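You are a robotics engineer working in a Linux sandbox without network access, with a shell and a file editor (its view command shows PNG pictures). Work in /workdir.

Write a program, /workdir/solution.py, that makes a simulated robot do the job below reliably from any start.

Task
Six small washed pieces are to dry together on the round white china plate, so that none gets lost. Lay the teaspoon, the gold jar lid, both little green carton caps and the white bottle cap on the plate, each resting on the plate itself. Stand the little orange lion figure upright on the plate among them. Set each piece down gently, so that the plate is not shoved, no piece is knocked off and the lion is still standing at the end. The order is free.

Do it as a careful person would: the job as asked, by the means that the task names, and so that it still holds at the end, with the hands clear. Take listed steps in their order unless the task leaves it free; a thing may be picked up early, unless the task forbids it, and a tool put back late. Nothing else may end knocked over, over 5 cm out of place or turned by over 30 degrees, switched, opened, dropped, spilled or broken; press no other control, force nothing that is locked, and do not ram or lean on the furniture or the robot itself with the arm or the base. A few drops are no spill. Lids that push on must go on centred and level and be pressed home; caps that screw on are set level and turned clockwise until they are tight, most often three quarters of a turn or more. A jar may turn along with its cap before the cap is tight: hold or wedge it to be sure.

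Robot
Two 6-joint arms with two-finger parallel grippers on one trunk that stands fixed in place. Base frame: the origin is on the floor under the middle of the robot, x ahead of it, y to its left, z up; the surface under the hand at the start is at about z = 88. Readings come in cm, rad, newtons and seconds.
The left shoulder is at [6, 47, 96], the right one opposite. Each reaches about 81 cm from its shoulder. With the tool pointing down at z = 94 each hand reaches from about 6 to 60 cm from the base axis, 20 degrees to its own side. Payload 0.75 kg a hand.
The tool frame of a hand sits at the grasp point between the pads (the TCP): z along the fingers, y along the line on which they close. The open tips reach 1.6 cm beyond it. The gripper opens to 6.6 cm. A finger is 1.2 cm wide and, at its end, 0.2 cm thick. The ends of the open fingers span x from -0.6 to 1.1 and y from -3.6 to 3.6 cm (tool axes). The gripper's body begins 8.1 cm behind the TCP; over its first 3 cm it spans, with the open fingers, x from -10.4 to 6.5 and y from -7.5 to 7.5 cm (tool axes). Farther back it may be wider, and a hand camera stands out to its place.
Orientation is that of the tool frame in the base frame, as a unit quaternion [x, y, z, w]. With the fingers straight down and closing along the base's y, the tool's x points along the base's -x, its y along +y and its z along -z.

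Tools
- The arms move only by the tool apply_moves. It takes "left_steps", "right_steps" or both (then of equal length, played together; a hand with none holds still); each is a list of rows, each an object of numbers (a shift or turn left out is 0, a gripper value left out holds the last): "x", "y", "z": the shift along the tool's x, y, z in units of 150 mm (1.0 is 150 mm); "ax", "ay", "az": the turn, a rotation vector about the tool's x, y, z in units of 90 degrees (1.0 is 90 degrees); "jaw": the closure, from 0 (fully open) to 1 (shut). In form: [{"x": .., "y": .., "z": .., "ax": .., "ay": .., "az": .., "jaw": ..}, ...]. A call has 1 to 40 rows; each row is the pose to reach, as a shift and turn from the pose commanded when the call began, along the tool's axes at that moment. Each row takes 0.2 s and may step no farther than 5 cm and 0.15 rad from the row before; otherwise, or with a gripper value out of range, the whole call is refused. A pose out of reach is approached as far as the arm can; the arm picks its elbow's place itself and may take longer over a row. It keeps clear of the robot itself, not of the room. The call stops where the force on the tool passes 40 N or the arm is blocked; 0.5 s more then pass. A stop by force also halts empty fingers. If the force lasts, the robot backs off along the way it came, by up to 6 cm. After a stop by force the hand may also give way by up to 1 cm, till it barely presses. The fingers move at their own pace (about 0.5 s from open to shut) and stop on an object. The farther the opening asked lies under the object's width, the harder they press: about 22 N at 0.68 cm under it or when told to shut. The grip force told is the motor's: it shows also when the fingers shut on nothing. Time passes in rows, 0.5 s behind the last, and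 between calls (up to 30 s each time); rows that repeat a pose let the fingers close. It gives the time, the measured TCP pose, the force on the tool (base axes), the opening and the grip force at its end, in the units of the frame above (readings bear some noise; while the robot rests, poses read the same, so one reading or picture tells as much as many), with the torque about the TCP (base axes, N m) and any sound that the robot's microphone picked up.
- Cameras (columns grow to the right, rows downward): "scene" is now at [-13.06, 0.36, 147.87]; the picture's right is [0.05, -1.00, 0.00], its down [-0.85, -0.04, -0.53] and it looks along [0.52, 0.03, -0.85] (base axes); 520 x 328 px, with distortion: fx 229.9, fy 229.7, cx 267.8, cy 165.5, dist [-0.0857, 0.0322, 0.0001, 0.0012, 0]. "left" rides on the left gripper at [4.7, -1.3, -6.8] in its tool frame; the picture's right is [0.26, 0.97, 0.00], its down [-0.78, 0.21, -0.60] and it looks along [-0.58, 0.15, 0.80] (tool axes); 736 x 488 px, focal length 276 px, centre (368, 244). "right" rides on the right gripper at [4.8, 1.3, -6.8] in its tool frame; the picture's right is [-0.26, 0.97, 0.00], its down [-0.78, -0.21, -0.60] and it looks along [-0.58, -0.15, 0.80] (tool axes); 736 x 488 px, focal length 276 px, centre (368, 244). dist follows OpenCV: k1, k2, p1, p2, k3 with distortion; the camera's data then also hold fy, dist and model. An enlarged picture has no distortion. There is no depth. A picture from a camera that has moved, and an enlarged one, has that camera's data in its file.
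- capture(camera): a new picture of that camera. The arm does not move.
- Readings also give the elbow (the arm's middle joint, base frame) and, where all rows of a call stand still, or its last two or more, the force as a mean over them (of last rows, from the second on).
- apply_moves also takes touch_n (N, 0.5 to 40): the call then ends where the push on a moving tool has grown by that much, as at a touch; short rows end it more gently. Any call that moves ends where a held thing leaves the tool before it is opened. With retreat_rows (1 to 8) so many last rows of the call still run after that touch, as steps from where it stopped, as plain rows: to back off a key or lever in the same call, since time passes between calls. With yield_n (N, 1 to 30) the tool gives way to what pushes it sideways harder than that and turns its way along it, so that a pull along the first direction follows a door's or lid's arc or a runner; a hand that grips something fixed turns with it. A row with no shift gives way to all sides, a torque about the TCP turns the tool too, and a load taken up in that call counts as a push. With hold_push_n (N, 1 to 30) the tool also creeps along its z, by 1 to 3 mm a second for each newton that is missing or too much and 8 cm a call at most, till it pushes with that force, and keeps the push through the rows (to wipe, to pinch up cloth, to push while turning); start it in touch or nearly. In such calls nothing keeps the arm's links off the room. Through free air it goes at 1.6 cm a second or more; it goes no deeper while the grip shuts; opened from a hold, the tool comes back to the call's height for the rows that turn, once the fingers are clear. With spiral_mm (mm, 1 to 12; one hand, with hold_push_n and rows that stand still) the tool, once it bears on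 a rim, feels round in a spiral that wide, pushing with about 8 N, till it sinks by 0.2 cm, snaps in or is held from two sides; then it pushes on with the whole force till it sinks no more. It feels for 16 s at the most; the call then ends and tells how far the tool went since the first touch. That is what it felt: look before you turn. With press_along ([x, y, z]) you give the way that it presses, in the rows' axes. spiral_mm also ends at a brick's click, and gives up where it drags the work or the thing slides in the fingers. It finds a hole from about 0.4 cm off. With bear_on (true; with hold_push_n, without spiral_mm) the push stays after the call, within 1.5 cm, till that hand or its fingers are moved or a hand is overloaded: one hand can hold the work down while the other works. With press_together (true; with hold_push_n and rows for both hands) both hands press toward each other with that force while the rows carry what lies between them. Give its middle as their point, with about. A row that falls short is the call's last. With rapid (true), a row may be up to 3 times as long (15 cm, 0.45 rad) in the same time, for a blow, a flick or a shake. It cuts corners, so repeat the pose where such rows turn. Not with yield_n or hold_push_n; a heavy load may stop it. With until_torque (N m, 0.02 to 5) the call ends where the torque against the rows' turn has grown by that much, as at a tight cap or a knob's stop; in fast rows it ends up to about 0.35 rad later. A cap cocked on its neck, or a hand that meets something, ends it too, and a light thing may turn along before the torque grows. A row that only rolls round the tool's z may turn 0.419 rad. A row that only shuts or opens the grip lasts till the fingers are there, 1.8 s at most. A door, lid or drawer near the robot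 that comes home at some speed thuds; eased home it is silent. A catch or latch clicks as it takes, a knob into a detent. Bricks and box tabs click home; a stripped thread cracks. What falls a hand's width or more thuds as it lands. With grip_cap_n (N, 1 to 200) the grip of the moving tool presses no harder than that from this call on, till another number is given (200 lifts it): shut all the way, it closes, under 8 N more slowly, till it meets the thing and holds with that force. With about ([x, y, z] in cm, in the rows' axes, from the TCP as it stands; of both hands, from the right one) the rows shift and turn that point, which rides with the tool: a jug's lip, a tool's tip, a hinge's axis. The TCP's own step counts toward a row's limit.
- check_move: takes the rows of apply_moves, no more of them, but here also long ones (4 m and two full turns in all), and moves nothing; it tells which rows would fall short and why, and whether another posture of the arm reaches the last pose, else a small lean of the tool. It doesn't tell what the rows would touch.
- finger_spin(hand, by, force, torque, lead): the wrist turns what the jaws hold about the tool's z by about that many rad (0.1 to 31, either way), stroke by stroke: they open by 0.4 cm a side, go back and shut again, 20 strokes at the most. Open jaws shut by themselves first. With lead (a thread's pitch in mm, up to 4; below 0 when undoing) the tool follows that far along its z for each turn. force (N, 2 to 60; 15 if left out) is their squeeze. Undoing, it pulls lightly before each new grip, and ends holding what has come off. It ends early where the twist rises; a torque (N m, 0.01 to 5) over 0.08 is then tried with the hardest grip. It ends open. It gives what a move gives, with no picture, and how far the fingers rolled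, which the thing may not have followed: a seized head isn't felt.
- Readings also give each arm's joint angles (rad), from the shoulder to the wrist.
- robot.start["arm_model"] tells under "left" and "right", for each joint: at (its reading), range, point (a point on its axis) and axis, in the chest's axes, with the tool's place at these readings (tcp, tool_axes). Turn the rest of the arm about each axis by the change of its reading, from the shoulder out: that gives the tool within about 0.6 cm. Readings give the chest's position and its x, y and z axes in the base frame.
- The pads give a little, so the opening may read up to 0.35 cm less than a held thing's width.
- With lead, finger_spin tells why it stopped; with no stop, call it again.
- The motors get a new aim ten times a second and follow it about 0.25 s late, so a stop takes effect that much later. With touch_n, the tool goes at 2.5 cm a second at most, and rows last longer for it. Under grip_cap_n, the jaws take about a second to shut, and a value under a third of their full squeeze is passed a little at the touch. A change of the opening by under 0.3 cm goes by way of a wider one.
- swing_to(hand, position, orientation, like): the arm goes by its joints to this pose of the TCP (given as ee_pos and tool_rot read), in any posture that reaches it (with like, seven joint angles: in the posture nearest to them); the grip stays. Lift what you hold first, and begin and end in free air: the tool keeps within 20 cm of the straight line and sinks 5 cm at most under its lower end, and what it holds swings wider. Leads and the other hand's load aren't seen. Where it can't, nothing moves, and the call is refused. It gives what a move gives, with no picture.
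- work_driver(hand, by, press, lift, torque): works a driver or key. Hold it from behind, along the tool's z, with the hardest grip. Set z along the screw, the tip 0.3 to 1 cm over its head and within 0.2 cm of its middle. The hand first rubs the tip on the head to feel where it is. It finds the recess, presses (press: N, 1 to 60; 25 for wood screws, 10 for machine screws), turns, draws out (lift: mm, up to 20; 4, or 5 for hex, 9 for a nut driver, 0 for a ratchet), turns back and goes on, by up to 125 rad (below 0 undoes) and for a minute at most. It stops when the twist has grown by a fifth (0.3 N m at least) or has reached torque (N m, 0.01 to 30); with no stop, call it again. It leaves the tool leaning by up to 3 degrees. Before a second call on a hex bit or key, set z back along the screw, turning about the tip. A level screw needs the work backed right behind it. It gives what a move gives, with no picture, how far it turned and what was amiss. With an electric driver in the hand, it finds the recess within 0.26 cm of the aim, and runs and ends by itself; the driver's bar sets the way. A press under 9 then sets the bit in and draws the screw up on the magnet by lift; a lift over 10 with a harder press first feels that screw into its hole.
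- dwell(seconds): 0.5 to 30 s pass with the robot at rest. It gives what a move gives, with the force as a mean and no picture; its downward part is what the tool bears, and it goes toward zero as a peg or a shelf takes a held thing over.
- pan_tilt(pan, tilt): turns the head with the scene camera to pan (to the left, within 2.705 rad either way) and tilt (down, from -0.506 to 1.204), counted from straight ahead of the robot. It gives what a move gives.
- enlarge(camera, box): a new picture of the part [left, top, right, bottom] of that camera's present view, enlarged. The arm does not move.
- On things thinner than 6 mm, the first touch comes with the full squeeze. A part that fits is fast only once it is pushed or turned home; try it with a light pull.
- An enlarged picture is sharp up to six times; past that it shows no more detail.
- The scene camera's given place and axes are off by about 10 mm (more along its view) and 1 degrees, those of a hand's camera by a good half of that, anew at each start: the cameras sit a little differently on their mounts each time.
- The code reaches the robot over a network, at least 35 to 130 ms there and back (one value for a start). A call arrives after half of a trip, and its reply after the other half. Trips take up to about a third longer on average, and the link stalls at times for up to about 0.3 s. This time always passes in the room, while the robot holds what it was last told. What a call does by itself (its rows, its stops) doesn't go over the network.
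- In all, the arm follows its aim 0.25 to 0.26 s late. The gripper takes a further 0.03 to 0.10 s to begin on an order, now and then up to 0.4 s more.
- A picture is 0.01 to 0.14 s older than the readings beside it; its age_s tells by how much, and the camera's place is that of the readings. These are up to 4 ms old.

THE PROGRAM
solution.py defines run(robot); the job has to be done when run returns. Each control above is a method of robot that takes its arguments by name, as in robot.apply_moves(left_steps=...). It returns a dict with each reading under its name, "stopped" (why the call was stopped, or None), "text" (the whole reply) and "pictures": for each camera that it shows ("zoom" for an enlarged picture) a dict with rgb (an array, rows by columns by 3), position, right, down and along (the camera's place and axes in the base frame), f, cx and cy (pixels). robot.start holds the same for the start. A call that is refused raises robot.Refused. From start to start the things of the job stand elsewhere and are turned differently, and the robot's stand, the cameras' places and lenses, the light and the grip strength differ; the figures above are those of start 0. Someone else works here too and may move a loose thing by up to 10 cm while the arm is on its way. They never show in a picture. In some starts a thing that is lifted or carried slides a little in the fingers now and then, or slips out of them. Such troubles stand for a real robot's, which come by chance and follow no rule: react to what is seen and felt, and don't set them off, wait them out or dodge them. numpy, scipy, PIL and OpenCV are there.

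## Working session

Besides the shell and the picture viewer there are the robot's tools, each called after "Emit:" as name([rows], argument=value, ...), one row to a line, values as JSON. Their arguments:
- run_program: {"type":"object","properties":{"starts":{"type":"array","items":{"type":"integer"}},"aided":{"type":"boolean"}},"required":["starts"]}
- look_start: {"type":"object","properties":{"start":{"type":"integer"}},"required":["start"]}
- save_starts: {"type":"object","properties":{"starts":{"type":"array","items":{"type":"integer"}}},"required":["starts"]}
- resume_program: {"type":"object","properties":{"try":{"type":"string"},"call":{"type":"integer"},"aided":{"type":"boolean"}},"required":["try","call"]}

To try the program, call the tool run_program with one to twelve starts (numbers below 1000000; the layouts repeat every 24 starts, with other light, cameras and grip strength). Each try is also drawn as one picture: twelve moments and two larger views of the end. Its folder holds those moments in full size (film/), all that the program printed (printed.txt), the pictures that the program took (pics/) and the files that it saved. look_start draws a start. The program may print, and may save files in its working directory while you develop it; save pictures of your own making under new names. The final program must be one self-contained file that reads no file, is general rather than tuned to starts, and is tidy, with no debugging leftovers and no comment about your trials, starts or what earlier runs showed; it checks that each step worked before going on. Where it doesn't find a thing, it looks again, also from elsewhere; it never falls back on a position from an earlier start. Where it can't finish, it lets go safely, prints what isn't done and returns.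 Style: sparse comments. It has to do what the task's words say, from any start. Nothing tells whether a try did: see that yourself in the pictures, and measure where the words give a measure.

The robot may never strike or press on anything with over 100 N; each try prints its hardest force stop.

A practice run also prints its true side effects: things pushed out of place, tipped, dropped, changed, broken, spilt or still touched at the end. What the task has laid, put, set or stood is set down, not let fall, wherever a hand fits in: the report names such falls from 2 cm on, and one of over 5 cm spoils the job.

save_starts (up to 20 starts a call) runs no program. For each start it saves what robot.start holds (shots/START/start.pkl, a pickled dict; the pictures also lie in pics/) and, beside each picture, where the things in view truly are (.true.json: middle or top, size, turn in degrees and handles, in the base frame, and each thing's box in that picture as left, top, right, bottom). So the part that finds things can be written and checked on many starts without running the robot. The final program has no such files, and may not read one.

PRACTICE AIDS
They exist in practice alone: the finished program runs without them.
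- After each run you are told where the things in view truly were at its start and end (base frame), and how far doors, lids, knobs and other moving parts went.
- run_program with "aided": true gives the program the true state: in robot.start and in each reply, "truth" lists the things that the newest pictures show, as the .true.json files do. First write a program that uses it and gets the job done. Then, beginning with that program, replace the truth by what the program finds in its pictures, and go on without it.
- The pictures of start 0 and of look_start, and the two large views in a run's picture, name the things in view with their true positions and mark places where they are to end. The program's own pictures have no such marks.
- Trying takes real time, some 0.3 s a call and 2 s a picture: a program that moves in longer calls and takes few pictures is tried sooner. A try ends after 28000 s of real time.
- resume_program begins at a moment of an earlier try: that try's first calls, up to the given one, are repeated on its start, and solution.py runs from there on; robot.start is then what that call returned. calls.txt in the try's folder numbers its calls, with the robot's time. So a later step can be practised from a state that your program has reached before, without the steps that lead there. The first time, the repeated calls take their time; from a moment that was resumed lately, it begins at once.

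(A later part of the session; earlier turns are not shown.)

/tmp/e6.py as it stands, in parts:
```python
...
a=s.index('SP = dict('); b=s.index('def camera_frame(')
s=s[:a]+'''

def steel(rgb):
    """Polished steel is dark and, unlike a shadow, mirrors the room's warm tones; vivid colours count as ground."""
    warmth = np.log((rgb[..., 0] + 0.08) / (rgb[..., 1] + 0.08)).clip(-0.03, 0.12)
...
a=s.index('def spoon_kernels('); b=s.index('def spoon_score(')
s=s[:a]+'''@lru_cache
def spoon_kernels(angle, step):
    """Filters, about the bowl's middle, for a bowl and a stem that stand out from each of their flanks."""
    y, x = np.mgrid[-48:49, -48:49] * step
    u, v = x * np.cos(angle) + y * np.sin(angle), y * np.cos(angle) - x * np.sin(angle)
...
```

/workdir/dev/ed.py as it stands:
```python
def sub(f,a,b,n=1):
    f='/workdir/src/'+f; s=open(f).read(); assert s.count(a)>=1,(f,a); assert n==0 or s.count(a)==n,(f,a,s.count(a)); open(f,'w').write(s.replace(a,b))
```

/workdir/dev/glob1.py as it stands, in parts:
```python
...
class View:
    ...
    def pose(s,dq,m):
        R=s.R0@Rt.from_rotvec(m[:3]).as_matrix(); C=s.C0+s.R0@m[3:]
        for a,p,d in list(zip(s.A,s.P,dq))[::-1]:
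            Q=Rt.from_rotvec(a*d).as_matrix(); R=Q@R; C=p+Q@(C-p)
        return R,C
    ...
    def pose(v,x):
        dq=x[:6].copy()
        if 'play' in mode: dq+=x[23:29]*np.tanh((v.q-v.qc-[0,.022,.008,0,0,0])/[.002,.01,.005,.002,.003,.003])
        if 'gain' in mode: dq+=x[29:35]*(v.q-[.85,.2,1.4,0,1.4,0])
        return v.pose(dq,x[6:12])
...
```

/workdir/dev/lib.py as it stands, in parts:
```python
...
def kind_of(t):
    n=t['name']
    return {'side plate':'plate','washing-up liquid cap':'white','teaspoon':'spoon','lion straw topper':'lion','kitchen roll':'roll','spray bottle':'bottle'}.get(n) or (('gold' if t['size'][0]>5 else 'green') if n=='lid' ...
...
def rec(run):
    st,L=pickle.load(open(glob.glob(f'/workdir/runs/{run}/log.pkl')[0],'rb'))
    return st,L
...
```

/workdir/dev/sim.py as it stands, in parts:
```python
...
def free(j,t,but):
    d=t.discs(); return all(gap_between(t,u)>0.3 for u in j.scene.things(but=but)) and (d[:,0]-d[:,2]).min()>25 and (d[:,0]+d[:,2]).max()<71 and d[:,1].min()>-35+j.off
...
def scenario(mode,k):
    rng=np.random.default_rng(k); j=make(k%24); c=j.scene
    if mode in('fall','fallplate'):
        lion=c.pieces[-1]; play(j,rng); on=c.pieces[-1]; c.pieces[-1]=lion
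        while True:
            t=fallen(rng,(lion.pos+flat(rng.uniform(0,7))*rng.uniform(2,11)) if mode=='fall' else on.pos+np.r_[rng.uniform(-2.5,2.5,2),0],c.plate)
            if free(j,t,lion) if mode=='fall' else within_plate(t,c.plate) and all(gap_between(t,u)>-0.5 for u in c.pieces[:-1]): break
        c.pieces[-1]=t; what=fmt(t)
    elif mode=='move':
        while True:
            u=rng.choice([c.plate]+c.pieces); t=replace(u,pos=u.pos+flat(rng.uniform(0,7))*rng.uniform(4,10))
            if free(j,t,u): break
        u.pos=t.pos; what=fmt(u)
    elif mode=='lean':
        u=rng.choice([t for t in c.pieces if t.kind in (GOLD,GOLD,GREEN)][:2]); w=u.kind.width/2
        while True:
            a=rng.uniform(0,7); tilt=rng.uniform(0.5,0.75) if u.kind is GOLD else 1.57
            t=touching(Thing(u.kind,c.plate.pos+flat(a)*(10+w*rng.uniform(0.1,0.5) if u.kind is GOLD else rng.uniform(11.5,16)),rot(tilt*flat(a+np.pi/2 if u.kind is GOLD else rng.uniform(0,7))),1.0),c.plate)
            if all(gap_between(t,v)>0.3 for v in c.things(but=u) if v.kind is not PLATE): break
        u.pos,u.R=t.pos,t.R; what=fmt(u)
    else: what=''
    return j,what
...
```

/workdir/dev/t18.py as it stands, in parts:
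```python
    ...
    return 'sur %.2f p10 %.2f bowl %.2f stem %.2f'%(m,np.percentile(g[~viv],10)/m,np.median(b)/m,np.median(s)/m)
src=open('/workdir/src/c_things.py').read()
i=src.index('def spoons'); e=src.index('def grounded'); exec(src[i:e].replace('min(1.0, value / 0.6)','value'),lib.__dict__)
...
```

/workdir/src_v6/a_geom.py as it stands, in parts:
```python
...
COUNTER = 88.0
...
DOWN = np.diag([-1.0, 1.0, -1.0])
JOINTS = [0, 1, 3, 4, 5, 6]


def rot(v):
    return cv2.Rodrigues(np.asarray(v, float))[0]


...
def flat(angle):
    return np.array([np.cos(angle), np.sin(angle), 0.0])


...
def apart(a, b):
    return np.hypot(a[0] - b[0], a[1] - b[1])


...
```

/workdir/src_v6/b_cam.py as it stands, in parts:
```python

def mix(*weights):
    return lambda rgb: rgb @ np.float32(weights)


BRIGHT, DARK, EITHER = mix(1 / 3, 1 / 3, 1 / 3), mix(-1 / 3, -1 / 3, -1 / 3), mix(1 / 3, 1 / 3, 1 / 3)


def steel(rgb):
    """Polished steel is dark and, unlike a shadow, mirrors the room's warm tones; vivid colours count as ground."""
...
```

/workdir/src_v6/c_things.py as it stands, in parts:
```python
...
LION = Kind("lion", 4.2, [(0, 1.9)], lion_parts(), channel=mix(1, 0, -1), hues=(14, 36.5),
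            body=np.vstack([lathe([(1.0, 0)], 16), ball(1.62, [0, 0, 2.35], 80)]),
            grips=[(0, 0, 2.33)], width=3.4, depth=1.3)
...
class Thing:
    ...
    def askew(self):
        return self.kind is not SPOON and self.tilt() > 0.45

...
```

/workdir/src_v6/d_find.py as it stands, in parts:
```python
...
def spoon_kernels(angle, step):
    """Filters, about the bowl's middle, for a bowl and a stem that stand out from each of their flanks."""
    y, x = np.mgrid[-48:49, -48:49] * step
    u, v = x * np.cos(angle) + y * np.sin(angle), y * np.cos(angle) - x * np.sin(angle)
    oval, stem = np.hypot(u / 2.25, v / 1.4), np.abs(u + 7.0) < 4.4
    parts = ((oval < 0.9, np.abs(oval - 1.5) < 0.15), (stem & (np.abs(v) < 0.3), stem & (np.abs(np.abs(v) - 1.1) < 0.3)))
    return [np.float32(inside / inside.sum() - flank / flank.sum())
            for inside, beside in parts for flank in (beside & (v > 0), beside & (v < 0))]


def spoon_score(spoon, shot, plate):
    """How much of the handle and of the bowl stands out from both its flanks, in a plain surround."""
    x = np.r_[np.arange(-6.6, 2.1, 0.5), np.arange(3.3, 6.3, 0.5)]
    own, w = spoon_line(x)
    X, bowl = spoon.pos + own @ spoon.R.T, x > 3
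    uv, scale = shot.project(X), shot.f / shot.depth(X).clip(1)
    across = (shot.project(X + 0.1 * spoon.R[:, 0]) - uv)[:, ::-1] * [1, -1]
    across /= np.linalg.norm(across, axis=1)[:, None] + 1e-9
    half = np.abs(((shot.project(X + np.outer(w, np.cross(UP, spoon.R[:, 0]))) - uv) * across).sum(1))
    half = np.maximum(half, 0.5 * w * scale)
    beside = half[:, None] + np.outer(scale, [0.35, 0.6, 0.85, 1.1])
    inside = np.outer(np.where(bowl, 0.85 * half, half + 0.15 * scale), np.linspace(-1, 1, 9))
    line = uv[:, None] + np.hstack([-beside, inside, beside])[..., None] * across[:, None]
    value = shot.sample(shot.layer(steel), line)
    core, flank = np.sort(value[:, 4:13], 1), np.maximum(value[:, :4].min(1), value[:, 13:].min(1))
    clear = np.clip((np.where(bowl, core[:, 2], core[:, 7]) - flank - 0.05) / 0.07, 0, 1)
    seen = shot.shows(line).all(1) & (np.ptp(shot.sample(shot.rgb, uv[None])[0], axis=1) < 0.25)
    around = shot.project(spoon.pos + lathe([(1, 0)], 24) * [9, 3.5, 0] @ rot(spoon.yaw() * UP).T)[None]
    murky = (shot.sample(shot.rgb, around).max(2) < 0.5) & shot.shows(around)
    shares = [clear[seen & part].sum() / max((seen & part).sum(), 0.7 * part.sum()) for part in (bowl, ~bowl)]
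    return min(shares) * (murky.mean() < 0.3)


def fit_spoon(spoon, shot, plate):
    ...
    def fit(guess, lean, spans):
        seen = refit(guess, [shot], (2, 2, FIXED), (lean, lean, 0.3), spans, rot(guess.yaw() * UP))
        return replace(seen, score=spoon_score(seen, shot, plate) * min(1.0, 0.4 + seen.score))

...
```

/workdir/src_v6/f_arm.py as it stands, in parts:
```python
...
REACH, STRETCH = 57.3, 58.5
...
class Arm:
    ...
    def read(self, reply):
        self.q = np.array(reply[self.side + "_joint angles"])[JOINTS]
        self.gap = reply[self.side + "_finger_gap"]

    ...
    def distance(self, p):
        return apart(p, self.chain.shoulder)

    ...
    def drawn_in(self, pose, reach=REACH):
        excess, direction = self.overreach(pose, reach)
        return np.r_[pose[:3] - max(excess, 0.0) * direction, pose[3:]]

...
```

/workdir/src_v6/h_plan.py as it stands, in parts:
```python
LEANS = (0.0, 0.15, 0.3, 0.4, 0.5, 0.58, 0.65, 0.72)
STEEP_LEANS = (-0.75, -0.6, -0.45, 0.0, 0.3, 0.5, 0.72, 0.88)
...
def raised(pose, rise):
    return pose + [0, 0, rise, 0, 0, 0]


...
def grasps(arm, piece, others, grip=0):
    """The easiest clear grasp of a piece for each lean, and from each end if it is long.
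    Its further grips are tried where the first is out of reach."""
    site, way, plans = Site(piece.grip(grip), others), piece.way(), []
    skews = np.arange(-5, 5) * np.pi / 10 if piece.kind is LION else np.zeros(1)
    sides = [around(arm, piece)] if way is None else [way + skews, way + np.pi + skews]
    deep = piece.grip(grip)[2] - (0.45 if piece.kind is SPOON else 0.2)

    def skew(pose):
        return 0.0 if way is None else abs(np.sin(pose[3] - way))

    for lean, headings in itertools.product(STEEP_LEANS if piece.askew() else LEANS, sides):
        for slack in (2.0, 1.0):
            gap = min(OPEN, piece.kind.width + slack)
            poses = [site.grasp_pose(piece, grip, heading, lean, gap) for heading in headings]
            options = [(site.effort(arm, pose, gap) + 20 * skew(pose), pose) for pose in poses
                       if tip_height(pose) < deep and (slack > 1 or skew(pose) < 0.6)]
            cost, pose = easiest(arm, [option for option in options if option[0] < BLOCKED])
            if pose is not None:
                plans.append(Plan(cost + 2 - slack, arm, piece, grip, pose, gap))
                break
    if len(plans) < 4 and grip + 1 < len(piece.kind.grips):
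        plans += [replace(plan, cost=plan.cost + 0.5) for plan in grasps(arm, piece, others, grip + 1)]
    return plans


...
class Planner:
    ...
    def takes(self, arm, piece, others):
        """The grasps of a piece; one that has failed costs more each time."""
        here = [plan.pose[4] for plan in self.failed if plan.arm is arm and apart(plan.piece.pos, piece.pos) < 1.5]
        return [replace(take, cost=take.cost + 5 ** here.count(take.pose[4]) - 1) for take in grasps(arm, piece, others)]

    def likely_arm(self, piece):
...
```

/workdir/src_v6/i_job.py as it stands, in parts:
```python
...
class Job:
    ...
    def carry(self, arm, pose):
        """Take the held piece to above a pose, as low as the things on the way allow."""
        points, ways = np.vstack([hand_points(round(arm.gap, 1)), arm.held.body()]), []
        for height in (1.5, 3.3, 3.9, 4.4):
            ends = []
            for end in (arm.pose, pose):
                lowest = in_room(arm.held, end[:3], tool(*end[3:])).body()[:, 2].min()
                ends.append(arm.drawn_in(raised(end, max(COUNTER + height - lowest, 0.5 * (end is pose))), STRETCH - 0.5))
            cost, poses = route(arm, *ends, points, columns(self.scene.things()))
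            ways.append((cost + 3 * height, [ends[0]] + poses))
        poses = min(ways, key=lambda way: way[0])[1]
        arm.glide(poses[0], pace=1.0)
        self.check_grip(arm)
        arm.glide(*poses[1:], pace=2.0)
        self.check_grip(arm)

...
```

```bash
cd /workdir/dev; export OMP_NUM_THREADS=1 OPENBLAS_NUM_THREADS=1; python - <<'E'
from ed import sub
sub('h_plan.py','''    for lean, headings in itertools.product(STEEP_LEANS if piece.askew() else LEANS, sides):''','''    for lean, headings in itertools.product(leans, sides):''')
sub('h_plan.py','''    skews = np.arange(-5, 5)''','''    leans = STEEP_LEANS if piece.askew() else LEANS + (0.8, 0.88) if piece.kind is LION else LEANS
    skews = np.arange(-5, 5)''')
s=open('sim.py').read()
s=s.replace("""    elif mode=='lean':""","""    elif mode=='lion':
        u=c.pieces[-1]
        while True:
            t=replace(u,pos=u.pos+flat(rng.uniform(0,7))*rng.uniform(4,10))
            if free(j,t,u): break
        u.pos=t.pos; what=fmt(u)+' d%.1f'%min(a.distance(t.pos) for a in j.arms)
        if min(a.distance(t.pos) for a in j.arms)<64: c.pieces[:]=[]; c.undone=lambda: []
    elif mode=='lean':""")
open('sim.py','w').write(s)
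E
(python sim.py lion 0 120 -q > s1.txt 2>&1 &  python sim.py lion 120 240 -q > s2.txt 2>&1; wait); cut -c1-260 s1.txt s2.txt; for k in 48 72 89; do python sim.py move $k $((k+1)); done
```

```text
28 <lion 66.74,18.97,88.00 yaw-163 tilt0 s1.00> d66.9 Rgol:0.00 Rtea:0.15 Lgre:0.00 Rgre:0.15 Lwhi:0.00 UNDONE ['lion'] q5 0.88 room 0.20   12s
41 <lion 65.54,11.72,88.00 yaw54 tilt0 s1.00> d69.2 Rgol:0.40 Rtea:0.30 Lgre:0.65 Rgre:0.15 Rwhi:0.50 UNDONE ['lion'] q5 0.36 room 0.16   12s
191 <lion 66.66,22.75,88.00 yaw-107 tilt0 s1.00> d65.3 Rgol:0.50 Rtea:0.50 Lgre:0.00 Rgre:0.72 Lwhi:0.00 UNDONE ['lion'] q5 0.32 room 0.25   13s
216 <lion 65.68,5.09,88.00 yaw34 tilt0 s1.00> d72.9 Rgol:0.15 Rtea:0.30 Lgre:0.30 Rgre:0.00 Lwhi:0.40 UNDONE ['lion'] q5 0.58 room 0.18   13s
239 <lion 67.23,19.18,88.00 yaw-107 tilt0 s1.00> d67.3 Rgol:0.50 Rtea:0.50 Lgre:0.00 Rgre:0.72 Lwhi:0.00 UNDONE ['lion'] q5 0.32 room 0.25   12s
48 <lion 60.75,-0.26,88.00 yaw34 tilt0 s1.00> Rgol:0.15 Rtea:0.30 Lgre:0.30 Rgre:0.00 Lwhi:0.40 UNDONE ['lion'] q5 0.58 room 0.18   12s
72 <lion 62.78,4.05,88.00 yaw34 tilt0 s1.00> Rgol:0.15 Rtea:0.30 Lgre:0.30 Rgre:0.00 Lwhi:0.40 Llio:0.88  q5 0.43 room 0.18   8s
89 <lion 62.86,1.86,88.00 yaw54 tilt0 s1.00> Rgol:0.40 Rtea:0.30 Lgre:0.65 Rgre:0.15 Rwhi:0.50 UNDONE ['lion'] q5 0.36 room 0.16   12s
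```

```bash
cd /workdir/dev; python - <<'E'
from ed import sub
sub('d_find.py','''    parts = ((oval < 0.9, np.abs(oval - 1.5) < 0.15), (stem & (np.abs(v) < 0.3), stem & (np.abs(np.abs(v) - 1.1) < 0.3)))
''','''    parts = ((oval < 0.9, np.abs(oval - 1.5) < 0.15),
             (stem & (np.abs(v) < 0.3), stem & (np.abs(np.abs(v) - 1.1) < 0.3)))
''')
sub('h_plan.py','''        here = [plan.pose[4] for plan in self.failed if plan.arm is arm and apart(plan.piece.pos, piece.pos) < 1.5]
        return [replace(take, cost=take.cost + 5 ** here.count(take.pose[4]) - 1) for take in grasps(arm, piece, others)]
''','''        tried = [plan.pose[4] for plan in self.failed if plan.arm is arm and apart(plan.piece.pos, piece.pos) < 1.5]
        return [replace(take, cost=take.cost + 5 ** tried.count(take.pose[4]) - 1)
                for take in grasps(arm, piece, others)]
''')
sub('i_job.py','''                ends.append(arm.drawn_in(raised(end, max(COUNTER + height - lowest, 0.5 * (end is pose))), STRETCH - 0.5))
''','''                rise = max(COUNTER + height - lowest, 0.5 if end is pose else 0.0)
                ends.append(arm.drawn_in(raised(end, rise), STRETCH - 0.5))
''')
sub('h_plan.py','''    leans = STEEP_LEANS if piece.askew() else LEANS + (0.8, 0.88) if piece.kind is LION else LEANS
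''','''    leans = LEANS + (0.8, 0.88) if piece.kind is LION else LEANS
''')
sub('h_plan.py','itertools.product(leans, sides)','itertools.product(STEEP_LEANS if piece.askew() else leans, sides)')
sub('b_cam.py','''

def mix(*weights):
    return lambda rgb: rgb @ np.float32(weights)


BRIGHT, DARK, EITHER = mix(1 / 3, 1 / 3, 1 / 3), mix(-1 / 3, -1 / 3, -1 / 3), mix(1 / 3, 1 / 3, 1 / 3)
''','''

# Cameras and pictures

def mix(*weights):
    return lambda rgb: rgb @ np.float32(weights)


BRIGHT, DARK = mix(1 / 3, 1 / 3, 1 / 3), mix(-1 / 3, -1 / 3, -1 / 3)
EITHER = mix(1 / 3, 1 / 3, 1 / 3)  # brightness, with edges of both signs
''')
sub('a_geom.py','''JOINTS = [0, 1, 3, 4, 5, 6]


''','''JOINTS = [0, 1, 3, 4, 5, 6]


# Geometry

''')
import re
def head(f,title):
    p='/workdir/src/'+f; s=open(p).read(); open(p,'w').write('\n\n# '+title+'\n\n'+s.lstrip('\n'))
head('c_things.py','The things on the counter'); head('d_find.py','Finding things in pictures'); head('e_cal.py','Calibration'); head('f_arm.py','Moving an arm'); head('g_scene.py','The scene'); head('h_plan.py','Planning'); head('i_job.py','The job')
E
python build.py final; python -m pyflakes ../solution.py 2>&1 | head; python - <<'E'
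import ast,re,collections
s=open('/workdir/solution.py').read(); t=ast.parse(s)
w=collections.Counter(re.findall(r'[A-Za-z_]\w*',s))
for n in ast.walk(t):
    if isinstance(n,(ast.FunctionDef,ast.ClassDef)) and w[n.name]<2: print('unused',n.name)
    if isinstance(n,ast.FunctionDef):
        used={x.id for x in ast.walk(n) if isinstance(x,ast.Name) and isinstance(x.ctx,ast.Load)}
        for a in n.args.args:
            if a.arg not in used and a.arg!='self': print('arg',n.name,a.arg)
        for x in {x.id for x in ast.walk(n) if isinstance(x,ast.Name) and isinstance(x.ctx,ast.Store)}-used-{'_'}: print('var',n.name,x)
    if isinstance(n,ast.Name) and isinstance(n.ctx,ast.Store) and n.id.isupper() and w[n.id]<2: print('const',n.id)
print(max(map(len,s.splitlines())))
E
```

```text
1813 lines
python3.13: No module named pyflakes
arg spoon_score plate
unused run
120
```

```bash
cd /workdir/dev; sed -i 's/def spoon_score(spoon, shot, plate)/def spoon_score(spoon, shot)/; s/spoon_score(seen, shot, plate)/spoon_score(seen, shot)/' ../src/d_find.py; python build.py; cat > chk.py <<'E'
from lib import *
# end state of aided runs from the truth of the last pictures
for run in sys.argv[1:]:
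    st,L=rec(run); last={}
    for n,k,d in L:
        T=d.get('truth') or []
        G=[t for t in T if kind_of(t)=='green']
        if len(G)==2: last['g1'],last['g2']=G
        for t in T:
            if kind_of(t) in('plate','gold','white','spoon','lion'): last[kind_of(t)]=t
    P=np.array(last['plate']['centre']); P0=[t for t in st['truth'] if kind_of(t)=='plate']
    print(run,len(L),'plate moved %.1f'%apart(P,P0[0]['centre']) if P0 else '',' '.join('%s r%.1f z%.1f t%s'%(k,apart(t['centre'],P),t['centre'][2],t.get('tilt')) for k,t in last.items() if k!='plate'))
E
```

```text
1861 lines
```

Emit:
run_program(starts=[35,36,37,38,39,40,41,42,43,44,45,46], aided=true)

```text
start 35: the program ran to its end; ended at 380 s after 217 calls; force stops 0; side effects: none; picture: runs/020_start35/film.png
truly, at the start (base frame, cm): teaspoon middle [36.8, -22.8, 88.7], turned -36.0 degrees; side plate middle [54.6, 10.0, 89.0], turned -66.0 degrees; lid middle [50.0, -12.0, 88.7], turned -90.0 degrees; lid middle [39.0, 26.0, 88.5], turned -90.0 degrees; lid middle [40.0, -10.0, 88.5], turned -90.0 degrees; washing-up liquid cap middle [30.0, 22.0, 88.9], turned -90.0 degrees; lion straw topper middle [45.4, 37.6, 90.0], turned 134.0 degrees; top linen unit drawer middle [42.1, 14.1, 77.2], slid to 0.0 (shut 0.0, open 38.5); spray bottle trigger middle [65.0, -8.3, 110.5], turned to -0.0 degrees (shut 0.0, open 20.0); spray bottle middle [65.0, -12.0, 101.5], turned -90.0 degrees; kitchen roll middle [65.0, 36.0, 99.5], turned -90.0 degrees; heater power button middle [45.4, -21.3, 144.0], slid to -0.0 (shut 0.0, open 0.4)
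truly, at the end (base frame, cm): teaspoon middle [57.6, 12.7, 89.6], turned 127.0 degrees; side plate middle [54.6, 10.0, 89.0], turned -66.0 degrees; lid middle [51.1, 5.6, 89.8], turned -78.0 degrees; lid middle [50.6, 14.3, 89.2], turned -8.0 degrees; lid middle [48.5, 10.6, 89.4], turned -33.0 degrees; washing-up liquid cap middle [53.9, 11.3, 89.5], turned -132.0 degrees; lion straw topper middle [57.1, 7.0, 90.6], turned 146.0 degrees; heater temperature dial middle [44.8, -36.5, 143.0], turned to 0.0 degrees (shut -45.0, open 45.0); heater power button middle [45.4, -21.3, 144.0], slid to -0.0 (shut 0.0, open 0.4); kitchen roll middle [65.0, 36.0, 99.5], turned -90.0 degrees; pure water lever middle [64.0, -42.7, 93.0], turned to 0.0 degrees (shut 0.0, open 80.0)
truly, parts that move: top linen unit drawer slides from 0 (shut) to 385 (open) mm: 0 at the start, 0 to 0 on the way, 0 at the end; spray bottle trigger turns from 0 (shut) to 20 (open) degrees: -0 at the start, -0 to -0 on the way, -0 at the end; heater power button slides from 0 (shut) to 4 (open) mm: -0 at the start, -0 to -0 on the way, -0 at the end; heater temperature dial turns from -45 (shut) to 45 (open) degrees: 0 at the start, 0 to 0 on the way, 0 at the end; tap spout turns from -35 (shut) to 75 (open) degrees: 0 at the start, 0 to 0 on the way, 0 at the end; pure water lever turns from 0 (shut) to 80 (open) degrees: 0 at the start, 0 to 0 on the way, 0 at the end; filtered water lever turns from 0 (shut) to 80 (open) degrees: 0 at the start, 0 to 0 on the way, 0 at the end; second linen unit drawer slides from 0 (shut) to 385 (open) mm: 0 at the start, 0 to 0 on the way, 0 at the end
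All six pieces are on the plate, and the lion stands.
calls 217 cpu 30

start 36: the program ran to its end; ended at 399 s after 223 calls; force stops 0; side effects: none; picture: runs/020_start36/film.png
truly, at the start (base frame, cm): teaspoon middle [32.9, -24.9, 88.7], turned 53.0 degrees; side plate middle [46.9, 0.5, 89.0], turned -5.0 degrees; lid middle [50.0, -17.0, 88.7], turned -90.0 degrees; lid middle [39.0, 21.0, 88.5], turned -90.0 degrees; lid middle [40.0, -15.0, 88.5], turned -90.0 degrees; washing-up liquid cap middle [30.0, 17.0, 88.9], turned -90.0 degrees; lion straw topper middle [38.0, 27.0, 90.0], turned -85.0 degrees; top linen unit drawer middle [42.1, 9.1, 77.2], slid to 0.0 (shut 0.0, open 38.5); spray bottle trigger middle [65.0, -13.3, 110.5], turned to -0.0 degrees (shut 0.0, open 20.0); spray bottle middle [65.0, -17.0, 101.5], turned -90.0 degrees; heater power button middle [45.4, -26.3, 144.0], slid to -0.0 (shut 0.0, open 0.4)
truly, at the end (base frame, cm): teaspoon middle [43.9, 3.5, 89.7], turned 40.0 degrees; side plate middle [46.9, 0.5, 89.0], turned -5.0 degrees; lid middle [46.9, -4.4, 89.6], turned -44.0 degrees; lid middle [46.0, 1.3, 89.2], turned -83.0 degrees; lid middle [52.3, -1.9, 89.2], turned -106.0 degrees; washing-up liquid cap middle [41.5, -3.0, 89.8], turned -76.0 degrees; lion straw topper middle [50.4, 2.4, 90.6], turned -112.0 degrees; heater temperature dial middle [44.8, -41.5, 143.0], turned to 0.0 degrees (shut -45.0, open 45.0); heater power button middle [45.4, -26.3, 144.0], slid to -0.0 (shut 0.0, open 0.4); kitchen roll middle [65.0, 31.0, 99.5], turned -90.0 degrees; pure water lever middle [64.0, -47.8, 93.0], turned to 0.0 degrees (shut 0.0, open 80.0)
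truly, parts that move: top linen unit drawer slides from 0 (shut) to 385 (open) mm: 0 at the start, 0 to 0 on the way, 0 at the end; spray bottle trigger turns from 0 (shut) to 20 (open) degrees: -0 at the start, -0 to -0 on the way, -0 at the end; heater power button slides from 0 (shut) to 4 (open) mm: -0 at the start, -0 to -0 on the way, -0 at the end; heater temperature dial turns from -45 (shut) to 45 (open) degrees: 0 at the start, 0 to 0 on the way, 0 at the end; pure water lever turns from 0 (shut) to 80 (open) degrees: 0 at the start, 0 to 0 on the way, 0 at the end; second linen unit drawer slides from 0 (shut) to 385 (open) mm: 0 at the start, 0 to 0 on the way, 0 at the end; filtered water lever turns from 0 (shut) to 80 (open) degrees: 0 at the start, 0 to 0 on the way, 0 at the end
All six pieces are on the plate, and the lion stands.
calls 223 cpu 35

start 37: the program ran to its end; ended at 338 s after 191 calls; force stops 0; side effects: none; picture: runs/020_start37/film.png
truly, at the start (base frame, cm): teaspoon middle [42.2, -34.2, 88.7], turned -1.0 degrees; side plate middle [53.5, 2.7, 89.0], turned -169.0 degrees; lid middle [50.0, -22.0, 88.7], turned -90.0 degrees; lid middle [39.0, 16.0, 88.5], turned -90.0 degrees; lid middle [40.0, -20.0, 88.5], turned -90.0 degrees; washing-up liquid cap middle [30.0, 12.0, 88.9], turned -90.0 degrees; lion straw topper middle [35.5, 10.5, 90.0], turned -24.0 degrees; spray bottle trigger middle [65.0, -18.3, 110.5], turned to -0.0 degrees (shut 0.0, open 20.0); spray bottle middle [65.0, -22.0, 101.5], turned -90.0 degrees; top linen unit drawer middle [42.1, 4.1, 77.2], slid to 0.0 (shut 0.0, open 38.5); kitchen roll middle [65.0, 26.0, 99.5], turned -90.0 degrees
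truly, at the end (base frame, cm): teaspoon middle [50.1, 4.6, 89.7], turned 38.0 degrees; side plate middle [53.5, 2.7, 89.0], turned -169.0 degrees; lid middle [50.1, -1.8, 89.8], turned -74.0 degrees; lid middle [50.7, 9.0, 89.5], turned -68.0 degrees; lid middle [55.0, -4.2, 89.5], turned -34.0 degrees; washing-up liquid cap middle [58.4, 7.5, 90.0], turned -54.0 degrees; lion straw topper middle [54.5, 2.7, 90.6], turned -32.0 degrees; heater temperature dial middle [44.8, -46.5, 143.0], turned to 0.0 degrees (shut -45.0, open 45.0); heater power button middle [45.4, -31.3, 144.0], slid to -0.0 (shut 0.0, open 0.4)
truly, parts that move: spray bottle trigger turns from 0 (shut) to 20 (open) degrees: -0 at the start, -0 to -0 on the way, -0 at the end; top linen unit drawer slides from 0 (shut) to 385 (open) mm: 0 at the start, 0 to 0 on the way, 0 at the end; heater temperature dial turns from -45 (shut) to 45 (open) degrees: 0 at the start, 0 to 0 on the way, 0 at the end; heater power button slides from 0 (shut) to 4 (open) mm: -0 at the start, -0 to -0 on the way, -0 at the end; pure water lever turns from 0 (shut) to 80 (open) degrees: 0 at the start, 0 to 0 on the way, 0 at the end; second linen unit drawer slides from 0 (shut) to 385 (open) mm: 0 at the start, 0 to 0 on the way, 0 at the end; filtered water lever turns from 0 (shut) to 80 (open) degrees: 0 at the start, 0 to 0 on the way, 0 at the end
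All six pieces are on the plate, and the lion stands.
calls 191 cpu 25

start 38: the program ran to its end; ended at 357 s after 197 calls; force stops 0; side effects: none; picture: runs/020_start38/film.png
truly, at the start (base frame, cm): teaspoon middle [32.6, -23.1, 88.7], turned -156.0 degrees; side plate middle [42.4, 5.4, 89.0], turned -91.0 degrees; lid middle [50.0, -12.0, 88.7], turned -90.0 degrees; lid middle [39.0, 26.0, 88.5], turned -90.0 degrees; lid middle [40.0, -10.0, 88.5], turned -90.0 degrees; washing-up liquid cap middle [30.0, 22.0, 88.9], turned -90.0 degrees; lion straw topper middle [51.6, 25.1, 90.0], turned -38.0 degrees; spray bottle trigger middle [65.0, -8.3, 110.5], turned to -0.0 degrees (shut 0.0, open 20.0); top linen unit drawer middle [42.1, 14.1, 77.2], slid to 0.0 (shut 0.0, open 38.5); spray bottle middle [65.0, -12.0, 101.5], turned -90.0 degrees; kitchen roll middle [65.0, 36.0, 99.5], turned -90.0 degrees
truly, at the end (base frame, cm): teaspoon middle [39.1, 7.1, 89.6], turned -124.0 degrees; side plate middle [42.4, 5.4, 89.0], turned -92.0 degrees; lid middle [41.3, 0.5, 89.6], turned -58.0 degrees; lid middle [41.8, 6.3, 89.2], turned -139.0 degrees; lid middle [47.1, 0.8, 89.5], turned -123.0 degrees; washing-up liquid cap middle [45.1, 10.0, 89.5], turned -88.0 degrees; lion straw topper middle [46.5, 5.3, 90.6], turned -76.0 degrees; kitchen roll middle [65.0, 36.0, 99.5], turned -90.0 degrees; pure water lever middle [64.0, -42.8, 93.0], turned to 0.0 degrees (shut 0.0, open 80.0); tap spout middle [58.4, -70.9, 116.5], turned to 0.0 degrees (shut -35.0, open 75.0); filtered water lever middle [64.0, -50.4, 93.0], turned to 0.0 degrees (shut 0.0, open 80.0); pink hand towel middle [26.5, -58.5, 72.3], its own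 corners [[24.6, -48.9, 59.8], [25.4, -68.4, 59.8], [27.6, -67.9, 65.1], [27.7, -48.6, 65.2]], 8% lying open
truly, parts that move: spray bottle trigger turns from 0 (shut) to 20 (open) degrees: -0 at the start, -0 to -0 on the way, -0 at the end; top linen unit drawer slides from 0 (shut) to 385 (open) mm: 0 at the start, 0 to 0 on the way, 0 at the end; heater temperature dial turns from -45 (shut) to 45 (open) degrees: 0 at the start, 0 to 0 on the way, 0 at the end; pure water lever turns from 0 (shut) to 80 (open) degrees: 0 at the start, 0 to 0 on the way, 0 at the end; filtered water lever turns from 0 (shut) to 80 (open) degrees: 0 at the start, 0 to 0 on the way, 0 at the end; second linen unit drawer slides from 0 (shut) to 385 (open) mm: 0 at the start, 0 to 0 on the way, 0 at the end; tap spout turns from -35 (shut) to 75 (open) degrees: 0 at the start, 0 to 0 on the way, 0 at the end
All six pieces are on the plate, and the lion stands.
calls 197 cpu 38

start 39: the program ran to its end; ended at 341 s after 195 calls; force stops 0; side effects: none; picture: runs/020_start39/film.png
truly, at the start (base frame, cm): teaspoon middle [27.7, -28.7, 88.7], turned 97.0 degrees; side plate middle [37.7, 1.4, 89.0], turned -162.0 degrees; lid middle [50.0, -17.0, 88.7], turned -90.0 degrees; lid middle [39.0, 21.0, 88.5], turned -90.0 degrees; lid middle [40.0, -15.0, 88.5], turned -90.0 degrees; washing-up liquid cap middle [30.0, 17.0, 88.9], turned -90.0 degrees; lion straw topper middle [47.0, 25.3, 90.0], turned -53.0 degrees; top linen unit drawer middle [42.1, 9.1, 77.2], slid to 0.0 (shut 0.0, open 38.5); spray bottle trigger middle [65.0, -13.3, 110.5], turned to -0.0 degrees (shut 0.0, open 20.0); kitchen roll middle [65.0, 31.0, 99.5], turned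 -90.0 degrees; spray bottle middle [65.0, -17.0, 101.5], turned -90.0 degrees
truly, at the end (base frame, cm): teaspoon middle [33.6, -0.4, 89.7], turned 114.0 degrees; side plate middle [37.7, 1.4, 89.0], turned -162.0 degrees; lid middle [41.4, -2.1, 89.7], turned -124.0 degrees; lid middle [35.1, 6.6, 89.2], turned -176.0 degrees; lid middle [43.3, 3.7, 89.4], turned -79.0 degrees; washing-up liquid cap middle [39.5, 6.2, 89.5], turned -72.0 degrees; lion straw topper middle [36.5, 2.1, 90.6], turned -31.0 degrees; kitchen roll middle [65.0, 31.0, 99.5], turned -90.0 degrees; pure water lever middle [64.0, -47.8, 93.0], turned to 0.0 degrees (shut 0.0, open 80.0)
truly, parts that move: top linen unit drawer slides from 0 (shut) to 385 (open) mm: 0 at the start, 0 to 0 on the way, 0 at the end; spray bottle trigger turns from 0 (shut) to 20 (open) degrees: -0 at the start, -0 to -0 on the way, -0 at the end; pure water lever turns from 0 (shut) to 80 (open) degrees: 0 at the start, 0 to 0 on the way, 0 at the end; second linen unit drawer slides from 0 (shut) to 385 (open) mm: 0 at the start, 0 to 0 on the way, 0 at the end; filtered water lever turns from 0 (shut) to 80 (open) degrees: 0 at the start, 0 to 0 on the way, 0 at the end
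All six pieces are on the plate, and the lion stands.
calls 195 cpu 31

start 40: the program ran to its end; ended at 380 s after 207 calls; force stops 0; side effects: none; picture: runs/020_start40/film.png
truly, at the start (base frame, cm): teaspoon middle [27.4, -27.2, 88.7], turned -96.0 degrees; side plate middle [35.6, 3.1, 89.0], turned -176.0 degrees; lid middle [50.0, -17.0, 88.7], turned -90.0 degrees; lid middle [39.0, 21.0, 88.5], turned -90.0 degrees; lid middle [40.0, -15.0, 88.5], turned -90.0 degrees; washing-up liquid cap middle [30.0, 17.0, 88.9], turned -90.0 degrees; lion straw topper middle [59.1, 11.4, 90.0], turned -20.0 degrees; top linen unit drawer middle [42.1, 9.1, 77.2], slid to 0.0 (shut 0.0, open 38.5); spray bottle trigger middle [65.0, -13.3, 110.5], turned to -0.0 degrees (shut 0.0, open 20.0); spray bottle middle [65.0, -17.0, 101.5], turned -90.0 degrees
truly, at the end (base frame, cm): teaspoon middle [31.7, 4.3, 89.6], turned -108.0 degrees; side plate middle [35.6, 3.1, 89.0], turned -176.0 degrees; lid middle [35.9, -1.8, 89.6], turned -51.0 degrees; lid middle [40.1, 6.8, 89.2], turned -16.0 degrees; lid middle [36.7, 9.3, 89.4], turned -105.0 degrees; washing-up liquid cap middle [40.6, 2.4, 89.5], turned -143.0 degrees; lion straw topper middle [35.9, 4.5, 90.6], turned -41.0 degrees; kitchen roll middle [65.0, 31.0, 99.5], turned -90.0 degrees; pure water lever middle [64.0, -47.7, 93.0], turned to 0.0 degrees (shut 0.0, open 80.0)
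truly, parts that move: top linen unit drawer slides from 0 (shut) to 385 (open) mm: 0 at the start, 0 to 0 on the way, 0 at the end; spray bottle trigger turns from 0 (shut) to 20 (open) degrees: -0 at the start, -0 to -0 on the way, -0 at the end; pure water lever turns from 0 (shut) to 80 (open) degrees: 0 at the start, 0 to 0 on the way, 0 at the end; second linen unit drawer slides from 0 (shut) to 385 (open) mm: 0 at the start, 0 to 0 on the way, 0 at the end; filtered water lever turns from 0 (shut) to 80 (open) degrees: 0 at the start, 0 to 0 on the way, 0 at the end
the gold jar lid is not where it was
All six pieces are on the plate, and the lion stands.
calls 207 cpu 31

start 41: the program ran to its end; ended at 384 s after 210 calls; force stops 0; side effects: none; picture: runs/020_start41/film.png
truly, at the start (base frame, cm): teaspoon middle [41.4, -34.1, 88.7], turned 74.0 degrees; side plate middle [49.5, -6.0, 89.0], turned -4.0 degrees; lid middle [50.0, -22.0, 88.7], turned -90.0 degrees; lid middle [39.0, 16.0, 88.5], turned -90.0 degrees; lid middle [40.0, -20.0, 88.5], turned -90.0 degrees; washing-up liquid cap middle [30.0, 12.0, 88.9], turned -90.0 degrees; lion straw topper middle [57.6, 8.4, 90.0], turned 54.0 degrees; top linen unit drawer middle [42.1, 4.1, 77.2], slid to 0.0 (shut 0.0, open 38.5); spray bottle trigger middle [65.0, -18.3, 110.5], turned to -0.0 degrees (shut 0.0, open 20.0); spray bottle middle [65.0, -22.0, 101.5], turned -90.0 degrees; kitchen roll middle [65.0, 26.0, 99.5], turned -90.0 degrees
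truly, at the end (base frame, cm): teaspoon middle [49.7, -5.9, 89.3], turned 55.0 degrees; side plate middle [49.5, -6.0, 89.0], turned -4.0 degrees; lid middle [54.5, -7.9, 89.7], turned -99.0 degrees; lid middle [45.4, -0.3, 89.6], turned -100.0 degrees; lid middle [50.0, -11.4, 89.2], turned -55.0 degrees; washing-up liquid cap middle [43.3, -8.8, 89.9], turned -147.0 degrees; lion straw topper middle [45.6, -4.7, 90.6], turned 23.0 degrees; kitchen roll middle [65.0, 26.0, 99.5], turned -90.0 degrees; pure water lever middle [64.0, -52.7, 93.0], turned to 0.0 degrees (shut 0.0, open 80.0)
truly, parts that move: top linen unit drawer slides from 0 (shut) to 385 (open) mm: 0 at the start, 0 to 0 on the way, 0 at the end; spray bottle trigger turns from 0 (shut) to 20 (open) degrees: -0 at the start, -0 to -0 on the way, -0 at the end; second linen unit drawer slides from 0 (shut) to 385 (open) mm: 0 at the start, 0 to 0 on the way, 0 at the end; pure water lever turns from 0 (shut) to 80 (open) degrees: 0 at the start, 0 to 0 on the way, 0 at the end; filtered water lever turns from 0 (shut) to 80 (open) degrees: 0 at the start, 0 to 0 on the way, 0 at the end
the gold jar lid is not where it was
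All six pieces are on the plate, and the lion stands.
calls 210 cpu 30

start 42: the program ran to its end; ended at 329 s after 196 calls; force stops 0; side effects: none; picture: runs/020_start42/film.png
truly, at the start (base frame, cm): teaspoon middle [31.8, -22.9, 88.7], turned -116.0 degrees; side plate middle [43.1, 3.5, 89.0], turned 4.0 degrees; lid middle [50.0, -17.0, 88.7], turned -90.0 degrees; lid middle [39.0, 21.0, 88.5], turned -90.0 degrees; lid middle [40.0, -15.0, 88.5], turned -90.0 degrees; washing-up liquid cap middle [30.0, 17.0, 88.9], turned -90.0 degrees; lion straw topper middle [59.7, 14.4, 90.0], turned -61.0 degrees; top linen unit drawer middle [42.1, 9.1, 77.2], slid to 0.0 (shut 0.0, open 38.5); spray bottle trigger middle [65.0, -13.3, 110.5], turned to -0.0 degrees (shut 0.0, open 20.0); spray bottle middle [65.0, -17.0, 101.5], turned -90.0 degrees; kitchen roll middle [65.0, 31.0, 99.5], turned -90.0 degrees; heater plug middle [73.8, -22.7, 94.2], turned -90.0 degrees
truly, at the end (base frame, cm): teaspoon middle [38.9, 5.4, 89.8], turned -116.0 degrees; side plate middle [43.1, 3.5, 89.0], turned 4.0 degrees; lid middle [42.1, -1.5, 89.7], turned -72.0 degrees; lid middle [47.4, 3.3, 89.2], turned -98.0 degrees; lid middle [48.1, -0.7, 89.5], turned -103.0 degrees; washing-up liquid cap middle [46.8, 7.8, 89.7], turned -152.0 degrees; lion straw topper middle [42.8, 4.7, 90.6], turned -79.0 degrees; kitchen roll middle [65.0, 31.0, 99.5], turned -90.0 degrees
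truly, parts that move: top linen unit drawer slides from 0 (shut) to 385 (open) mm: 0 at the start, 0 to 0 on the way, 0 at the end; spray bottle trigger turns from 0 (shut) to 20 (open) degrees: -0 at the start, -0 to -0 on the way, -0 at the end; pure water lever turns from 0 (shut) to 80 (open) degrees: 0 at the start, 0 to 0 on the way, 0 at the end; second linen unit drawer slides from 0 (shut) to 385 (open) mm: 0 at the start, 0 to 0 on the way, 0 at the end; filtered water lever turns from 0 (shut) to 80 (open) degrees: 0 at the start, 0 to 0 on the way, 0 at the end
All six pieces are on the plate, and the lion stands.
calls 196 cpu 24

start 43: the program ran to its end; ended at 355 s after 207 calls; force stops 0; side effects: none; picture: runs/020_start43/film.png
truly, at the start (base frame, cm): teaspoon middle [31.4, -26.5, 88.7], turned 42.0 degrees; side plate middle [45.0, 3.9, 89.0], turned 1.0 degrees; lid middle [50.0, -17.0, 88.7], turned -90.0 degrees; lid middle [39.0, 21.0, 88.5], turned -90.0 degrees; lid middle [40.0, -15.0, 88.5], turned -90.0 degrees; washing-up liquid cap middle [30.0, 17.0, 88.9], turned -90.0 degrees; lion straw topper middle [36.1, 26.1, 90.0], turned -108.0 degrees; top linen unit drawer middle [42.1, 9.1, 77.2], slid to 0.0 (shut 0.0, open 38.5); spray bottle trigger middle [65.0, -13.3, 110.5], turned to -0.0 degrees (shut 0.0, open 20.0); spray bottle middle [65.0, -17.0, 101.5], turned -90.0 degrees; kitchen roll middle [65.0, 31.0, 99.5], turned -90.0 degrees
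truly, at the end (base frame, cm): teaspoon middle [44.3, 3.4, 89.5], turned 46.0 degrees; side plate middle [45.0, 3.9, 89.0], turned 1.0 degrees; lid middle [47.6, -0.8, 89.7], turned -41.0 degrees; lid middle [44.9, 9.8, 89.4], turned -130.0 degrees; lid middle [39.2, 2.9, 89.4], turned -111.0 degrees; washing-up liquid cap middle [51.1, 4.2, 89.8], turned -120.0 degrees; lion straw topper middle [41.5, 5.5, 90.6], turned -60.0 degrees; kitchen roll middle [65.0, 31.0, 99.5], turned -90.0 degrees; pure water lever middle [64.0, -47.8, 93.0], turned to 0.0 degrees (shut 0.0, open 80.0)
truly, parts that move: top linen unit drawer slides from 0 (shut) to 385 (open) mm: 0 at the start, 0 to 0 on the way, 0 at the end; spray bottle trigger turns from 0 (shut) to 20 (open) degrees: -0 at the start, -0 to -0 on the way, -0 at the end; heater temperature dial turns from -45 (shut) to 45 (open) degrees: 0 at the start, 0 to 0 on the way, 0 at the end; pure water lever turns from 0 (shut) to 80 (open) degrees: 0 at the start, 0 to 0 on the way, 0 at the end; second linen unit drawer slides from 0 (shut) to 385 (open) mm: 0 at the start, 0 to 0 on the way, 0 at the end; filtered water lever turns from 0 (shut) to 80 (open) degrees: 0 at the start, 0 to 0 on the way, 0 at the end
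All six pieces are on the plate, and the lion stands.
calls 207 cpu 23

start 44: the program ran to its end; ended at 335 s after 193 calls; force stops 0; side effects: none; picture: runs/020_start44/film.png
truly, at the start (base frame, cm): teaspoon middle [36.8, -24.3, 88.7], turned -124.0 degrees; side plate middle [39.9, 0.1, 89.0], turned 174.0 degrees; lid middle [50.0, -17.0, 88.7], turned -90.0 degrees; lid middle [39.0, 21.0, 88.5], turned -90.0 degrees; lid middle [40.0, -15.0, 88.5], turned -90.0 degrees; washing-up liquid cap middle [30.0, 17.0, 88.9], turned -90.0 degrees; lion straw topper middle [53.8, 27.4, 90.0], turned 101.0 degrees; top linen unit drawer middle [42.1, 9.1, 77.2], slid to 0.0 (shut 0.0, open 38.5); spray bottle trigger middle [65.0, -13.3, 110.5], turned to -0.0 degrees (shut 0.0, open 20.0); spray bottle middle [65.0, -17.0, 101.5], turned -90.0 degrees; kitchen roll middle [65.0, 31.0, 99.5], turned -90.0 degrees
truly, at the end (base frame, cm): teaspoon middle [38.8, 0.0, 89.4], turned -171.0 degrees; side plate middle [39.9, 0.1, 89.0], turned 174.0 degrees; lid middle [38.7, -5.1, 89.7], turned -72.0 degrees; lid middle [43.9, 4.4, 89.2], turned -152.0 degrees; lid middle [44.2, -2.8, 89.2], turned -102.0 degrees; washing-up liquid cap middle [34.2, 3.9, 90.0], turned -98.0 degrees; lion straw topper middle [39.2, 3.9, 90.6], turned 123.0 degrees; kitchen roll middle [65.0, 31.0, 99.5], turned -90.0 degrees; pure water lever middle [64.0, -47.8, 93.0], turned to 0.0 degrees (shut 0.0, open 80.0)
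truly, parts that move: top linen unit drawer slides from 0 (shut) to 385 (open) mm: 0 at the start, 0 to 0 on the way, 0 at the end; spray bottle trigger turns from 0 (shut) to 20 (open) degrees: -0 at the start, -0 to -0 on the way, -0 at the end; pure water lever turns from 0 (shut) to 80 (open) degrees: 0 at the start, 0 to 0 on the way, 0 at the end; second linen unit drawer slides from 0 (shut) to 385 (open) mm: 0 at the start, 0 to 0 on the way, 0 at the end; filtered water lever turns from 0 (shut) to 80 (open) degrees: 0 at the start, 0 to 0 on the way, 0 at the end
All six pieces are on the plate, and the lion stands.
calls 193 cpu 27

start 45: the program ran to its end; ended at 339 s after 191 calls; force stops 0; side effects: none; picture: runs/020_start45/film.png
truly, at the start (base frame, cm): teaspoon middle [31.7, -29.1, 88.7], turned -50.0 degrees; side plate middle [45.0, 6.7, 89.0], turned 88.0 degrees; lid middle [50.0, -17.0, 88.7], turned -90.0 degrees; lid middle [39.0, 21.0, 88.5], turned -90.0 degrees; lid middle [40.0, -15.0, 88.5], turned -90.0 degrees; washing-up liquid cap middle [30.0, 17.0, 88.9], turned -90.0 degrees; lion straw topper middle [59.3, 17.0, 90.0], turned -94.0 degrees; spray bottle trigger middle [65.0, -13.3, 110.5], turned to -0.0 degrees (shut 0.0, open 20.0); spray bottle middle [65.0, -17.0, 101.5], turned -90.0 degrees; top linen unit drawer middle [42.1, 9.1, 77.2], slid to 0.0 (shut 0.0, open 38.5); kitchen roll middle [65.0, 31.0, 99.5], turned -90.0 degrees; heater plug middle [73.8, -22.7, 94.2], turned -90.0 degrees
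truly, at the end (base frame, cm): teaspoon middle [45.5, 4.1, 89.7], turned 55.0 degrees; side plate middle [45.0, 6.7, 89.0], turned 88.0 degrees; lid middle [40.5, 5.9, 89.6], turned -86.0 degrees; lid middle [49.7, 3.6, 89.2], turned -96.0 degrees; lid middle [46.9, 0.5, 89.4], turned -49.0 degrees; washing-up liquid cap middle [48.4, 12.7, 90.0], turned -129.0 degrees; lion straw topper middle [44.0, 10.6, 90.6], turned -56.0 degrees; kitchen roll middle [65.0, 31.0, 99.5], turned -90.0 degrees; pure water lever middle [64.0, -47.8, 93.0], turned to 0.0 degrees (shut 0.0, open 80.0)
truly, parts that move: spray bottle trigger turns from 0 (shut) to 20 (open) degrees: -0 at the start, -0 to -0 on the way, -0 at the end; top linen unit drawer slides from 0 (shut) to 385 (open) mm: 0 at the start, 0 to 0 on the way, 0 at the end; pure water lever turns from 0 (shut) to 80 (open) degrees: 0 at the start, 0 to 0 on the way, 0 at the end; second linen unit drawer slides from 0 (shut) to 385 (open) mm: 0 at the start, 0 to 0 on the way, 0 at the end; filtered water lever turns from 0 (shut) to 80 (open) degrees: 0 at the start, 0 to 0 on the way, 0 at the end
All six pieces are on the plate, and the lion stands.
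calls 191 cpu 22

start 46: the program ran to its end; ended at 332 s after 195 calls; force stops 0; side effects: none; picture: runs/020_start46/film.png
truly, at the start (base frame, cm): teaspoon middle [29.7, -25.4, 88.7], turned -55.0 degrees; side plate middle [44.8, -4.4, 89.0], turned -177.0 degrees; lid middle [50.0, -22.0, 88.7], turned -90.0 degrees; lid middle [39.0, 16.0, 88.5], turned -90.0 degrees; lid middle [40.0, -20.0, 88.5], turned -90.0 degrees; washing-up liquid cap middle [30.0, 12.0, 88.9], turned -90.0 degrees; lion straw topper middle [55.8, 26.9, 90.0], turned 66.0 degrees; spray bottle trigger middle [65.0, -18.3, 110.5], turned to -0.0 degrees (shut 0.0, open 20.0); top linen unit drawer middle [42.1, 4.1, 77.2], slid to 0.0 (shut 0.0, open 38.5); spray bottle middle [65.0, -22.0, 101.5], turned -90.0 degrees; kitchen roll middle [65.0, 26.0, 99.5], turned -90.0 degrees
truly, at the end (base frame, cm): teaspoon middle [41.2, -5.4, 89.6], turned -74.0 degrees; side plate middle [44.8, -4.4, 89.0], turned -177.0 degrees; lid middle [49.3, -3.5, 89.6], turned -92.0 degrees; lid middle [47.4, 2.2, 89.6], turned -129.0 degrees; lid middle [44.5, -5.6, 89.2], turned -99.0 degrees; washing-up liquid cap middle [38.1, -6.3, 90.0], turned -26.0 degrees; lion straw topper middle [43.8, -0.5, 90.6], turned 88.0 degrees; pure water lever middle [64.0, -52.8, 93.0], turned to 0.0 degrees (shut 0.0, open 80.0)
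truly, parts that move: spray bottle trigger turns from 0 (shut) to 20 (open) degrees: -0 at the start, -0 to -0 on the way, -0 at the end; top linen unit drawer slides from 0 (shut) to 385 (open) mm: 0 at the start, 0 to 0 on the way, 0 at the end; second linen unit drawer slides from 0 (shut) to 385 (open) mm: 0 at the start, 0 to 0 on the way, 0 at the end; pure water lever turns from 0 (shut) to 80 (open) degrees: 0 at the start, 0 to 0 on the way, 0 at the end; filtered water lever turns from 0 (shut) to 80 (open) degrees: 0 at the start, 0 to 0 on the way, 0 at the end
All six pieces are on the plate, and the lion stands.
calls 195 cpu 29
```

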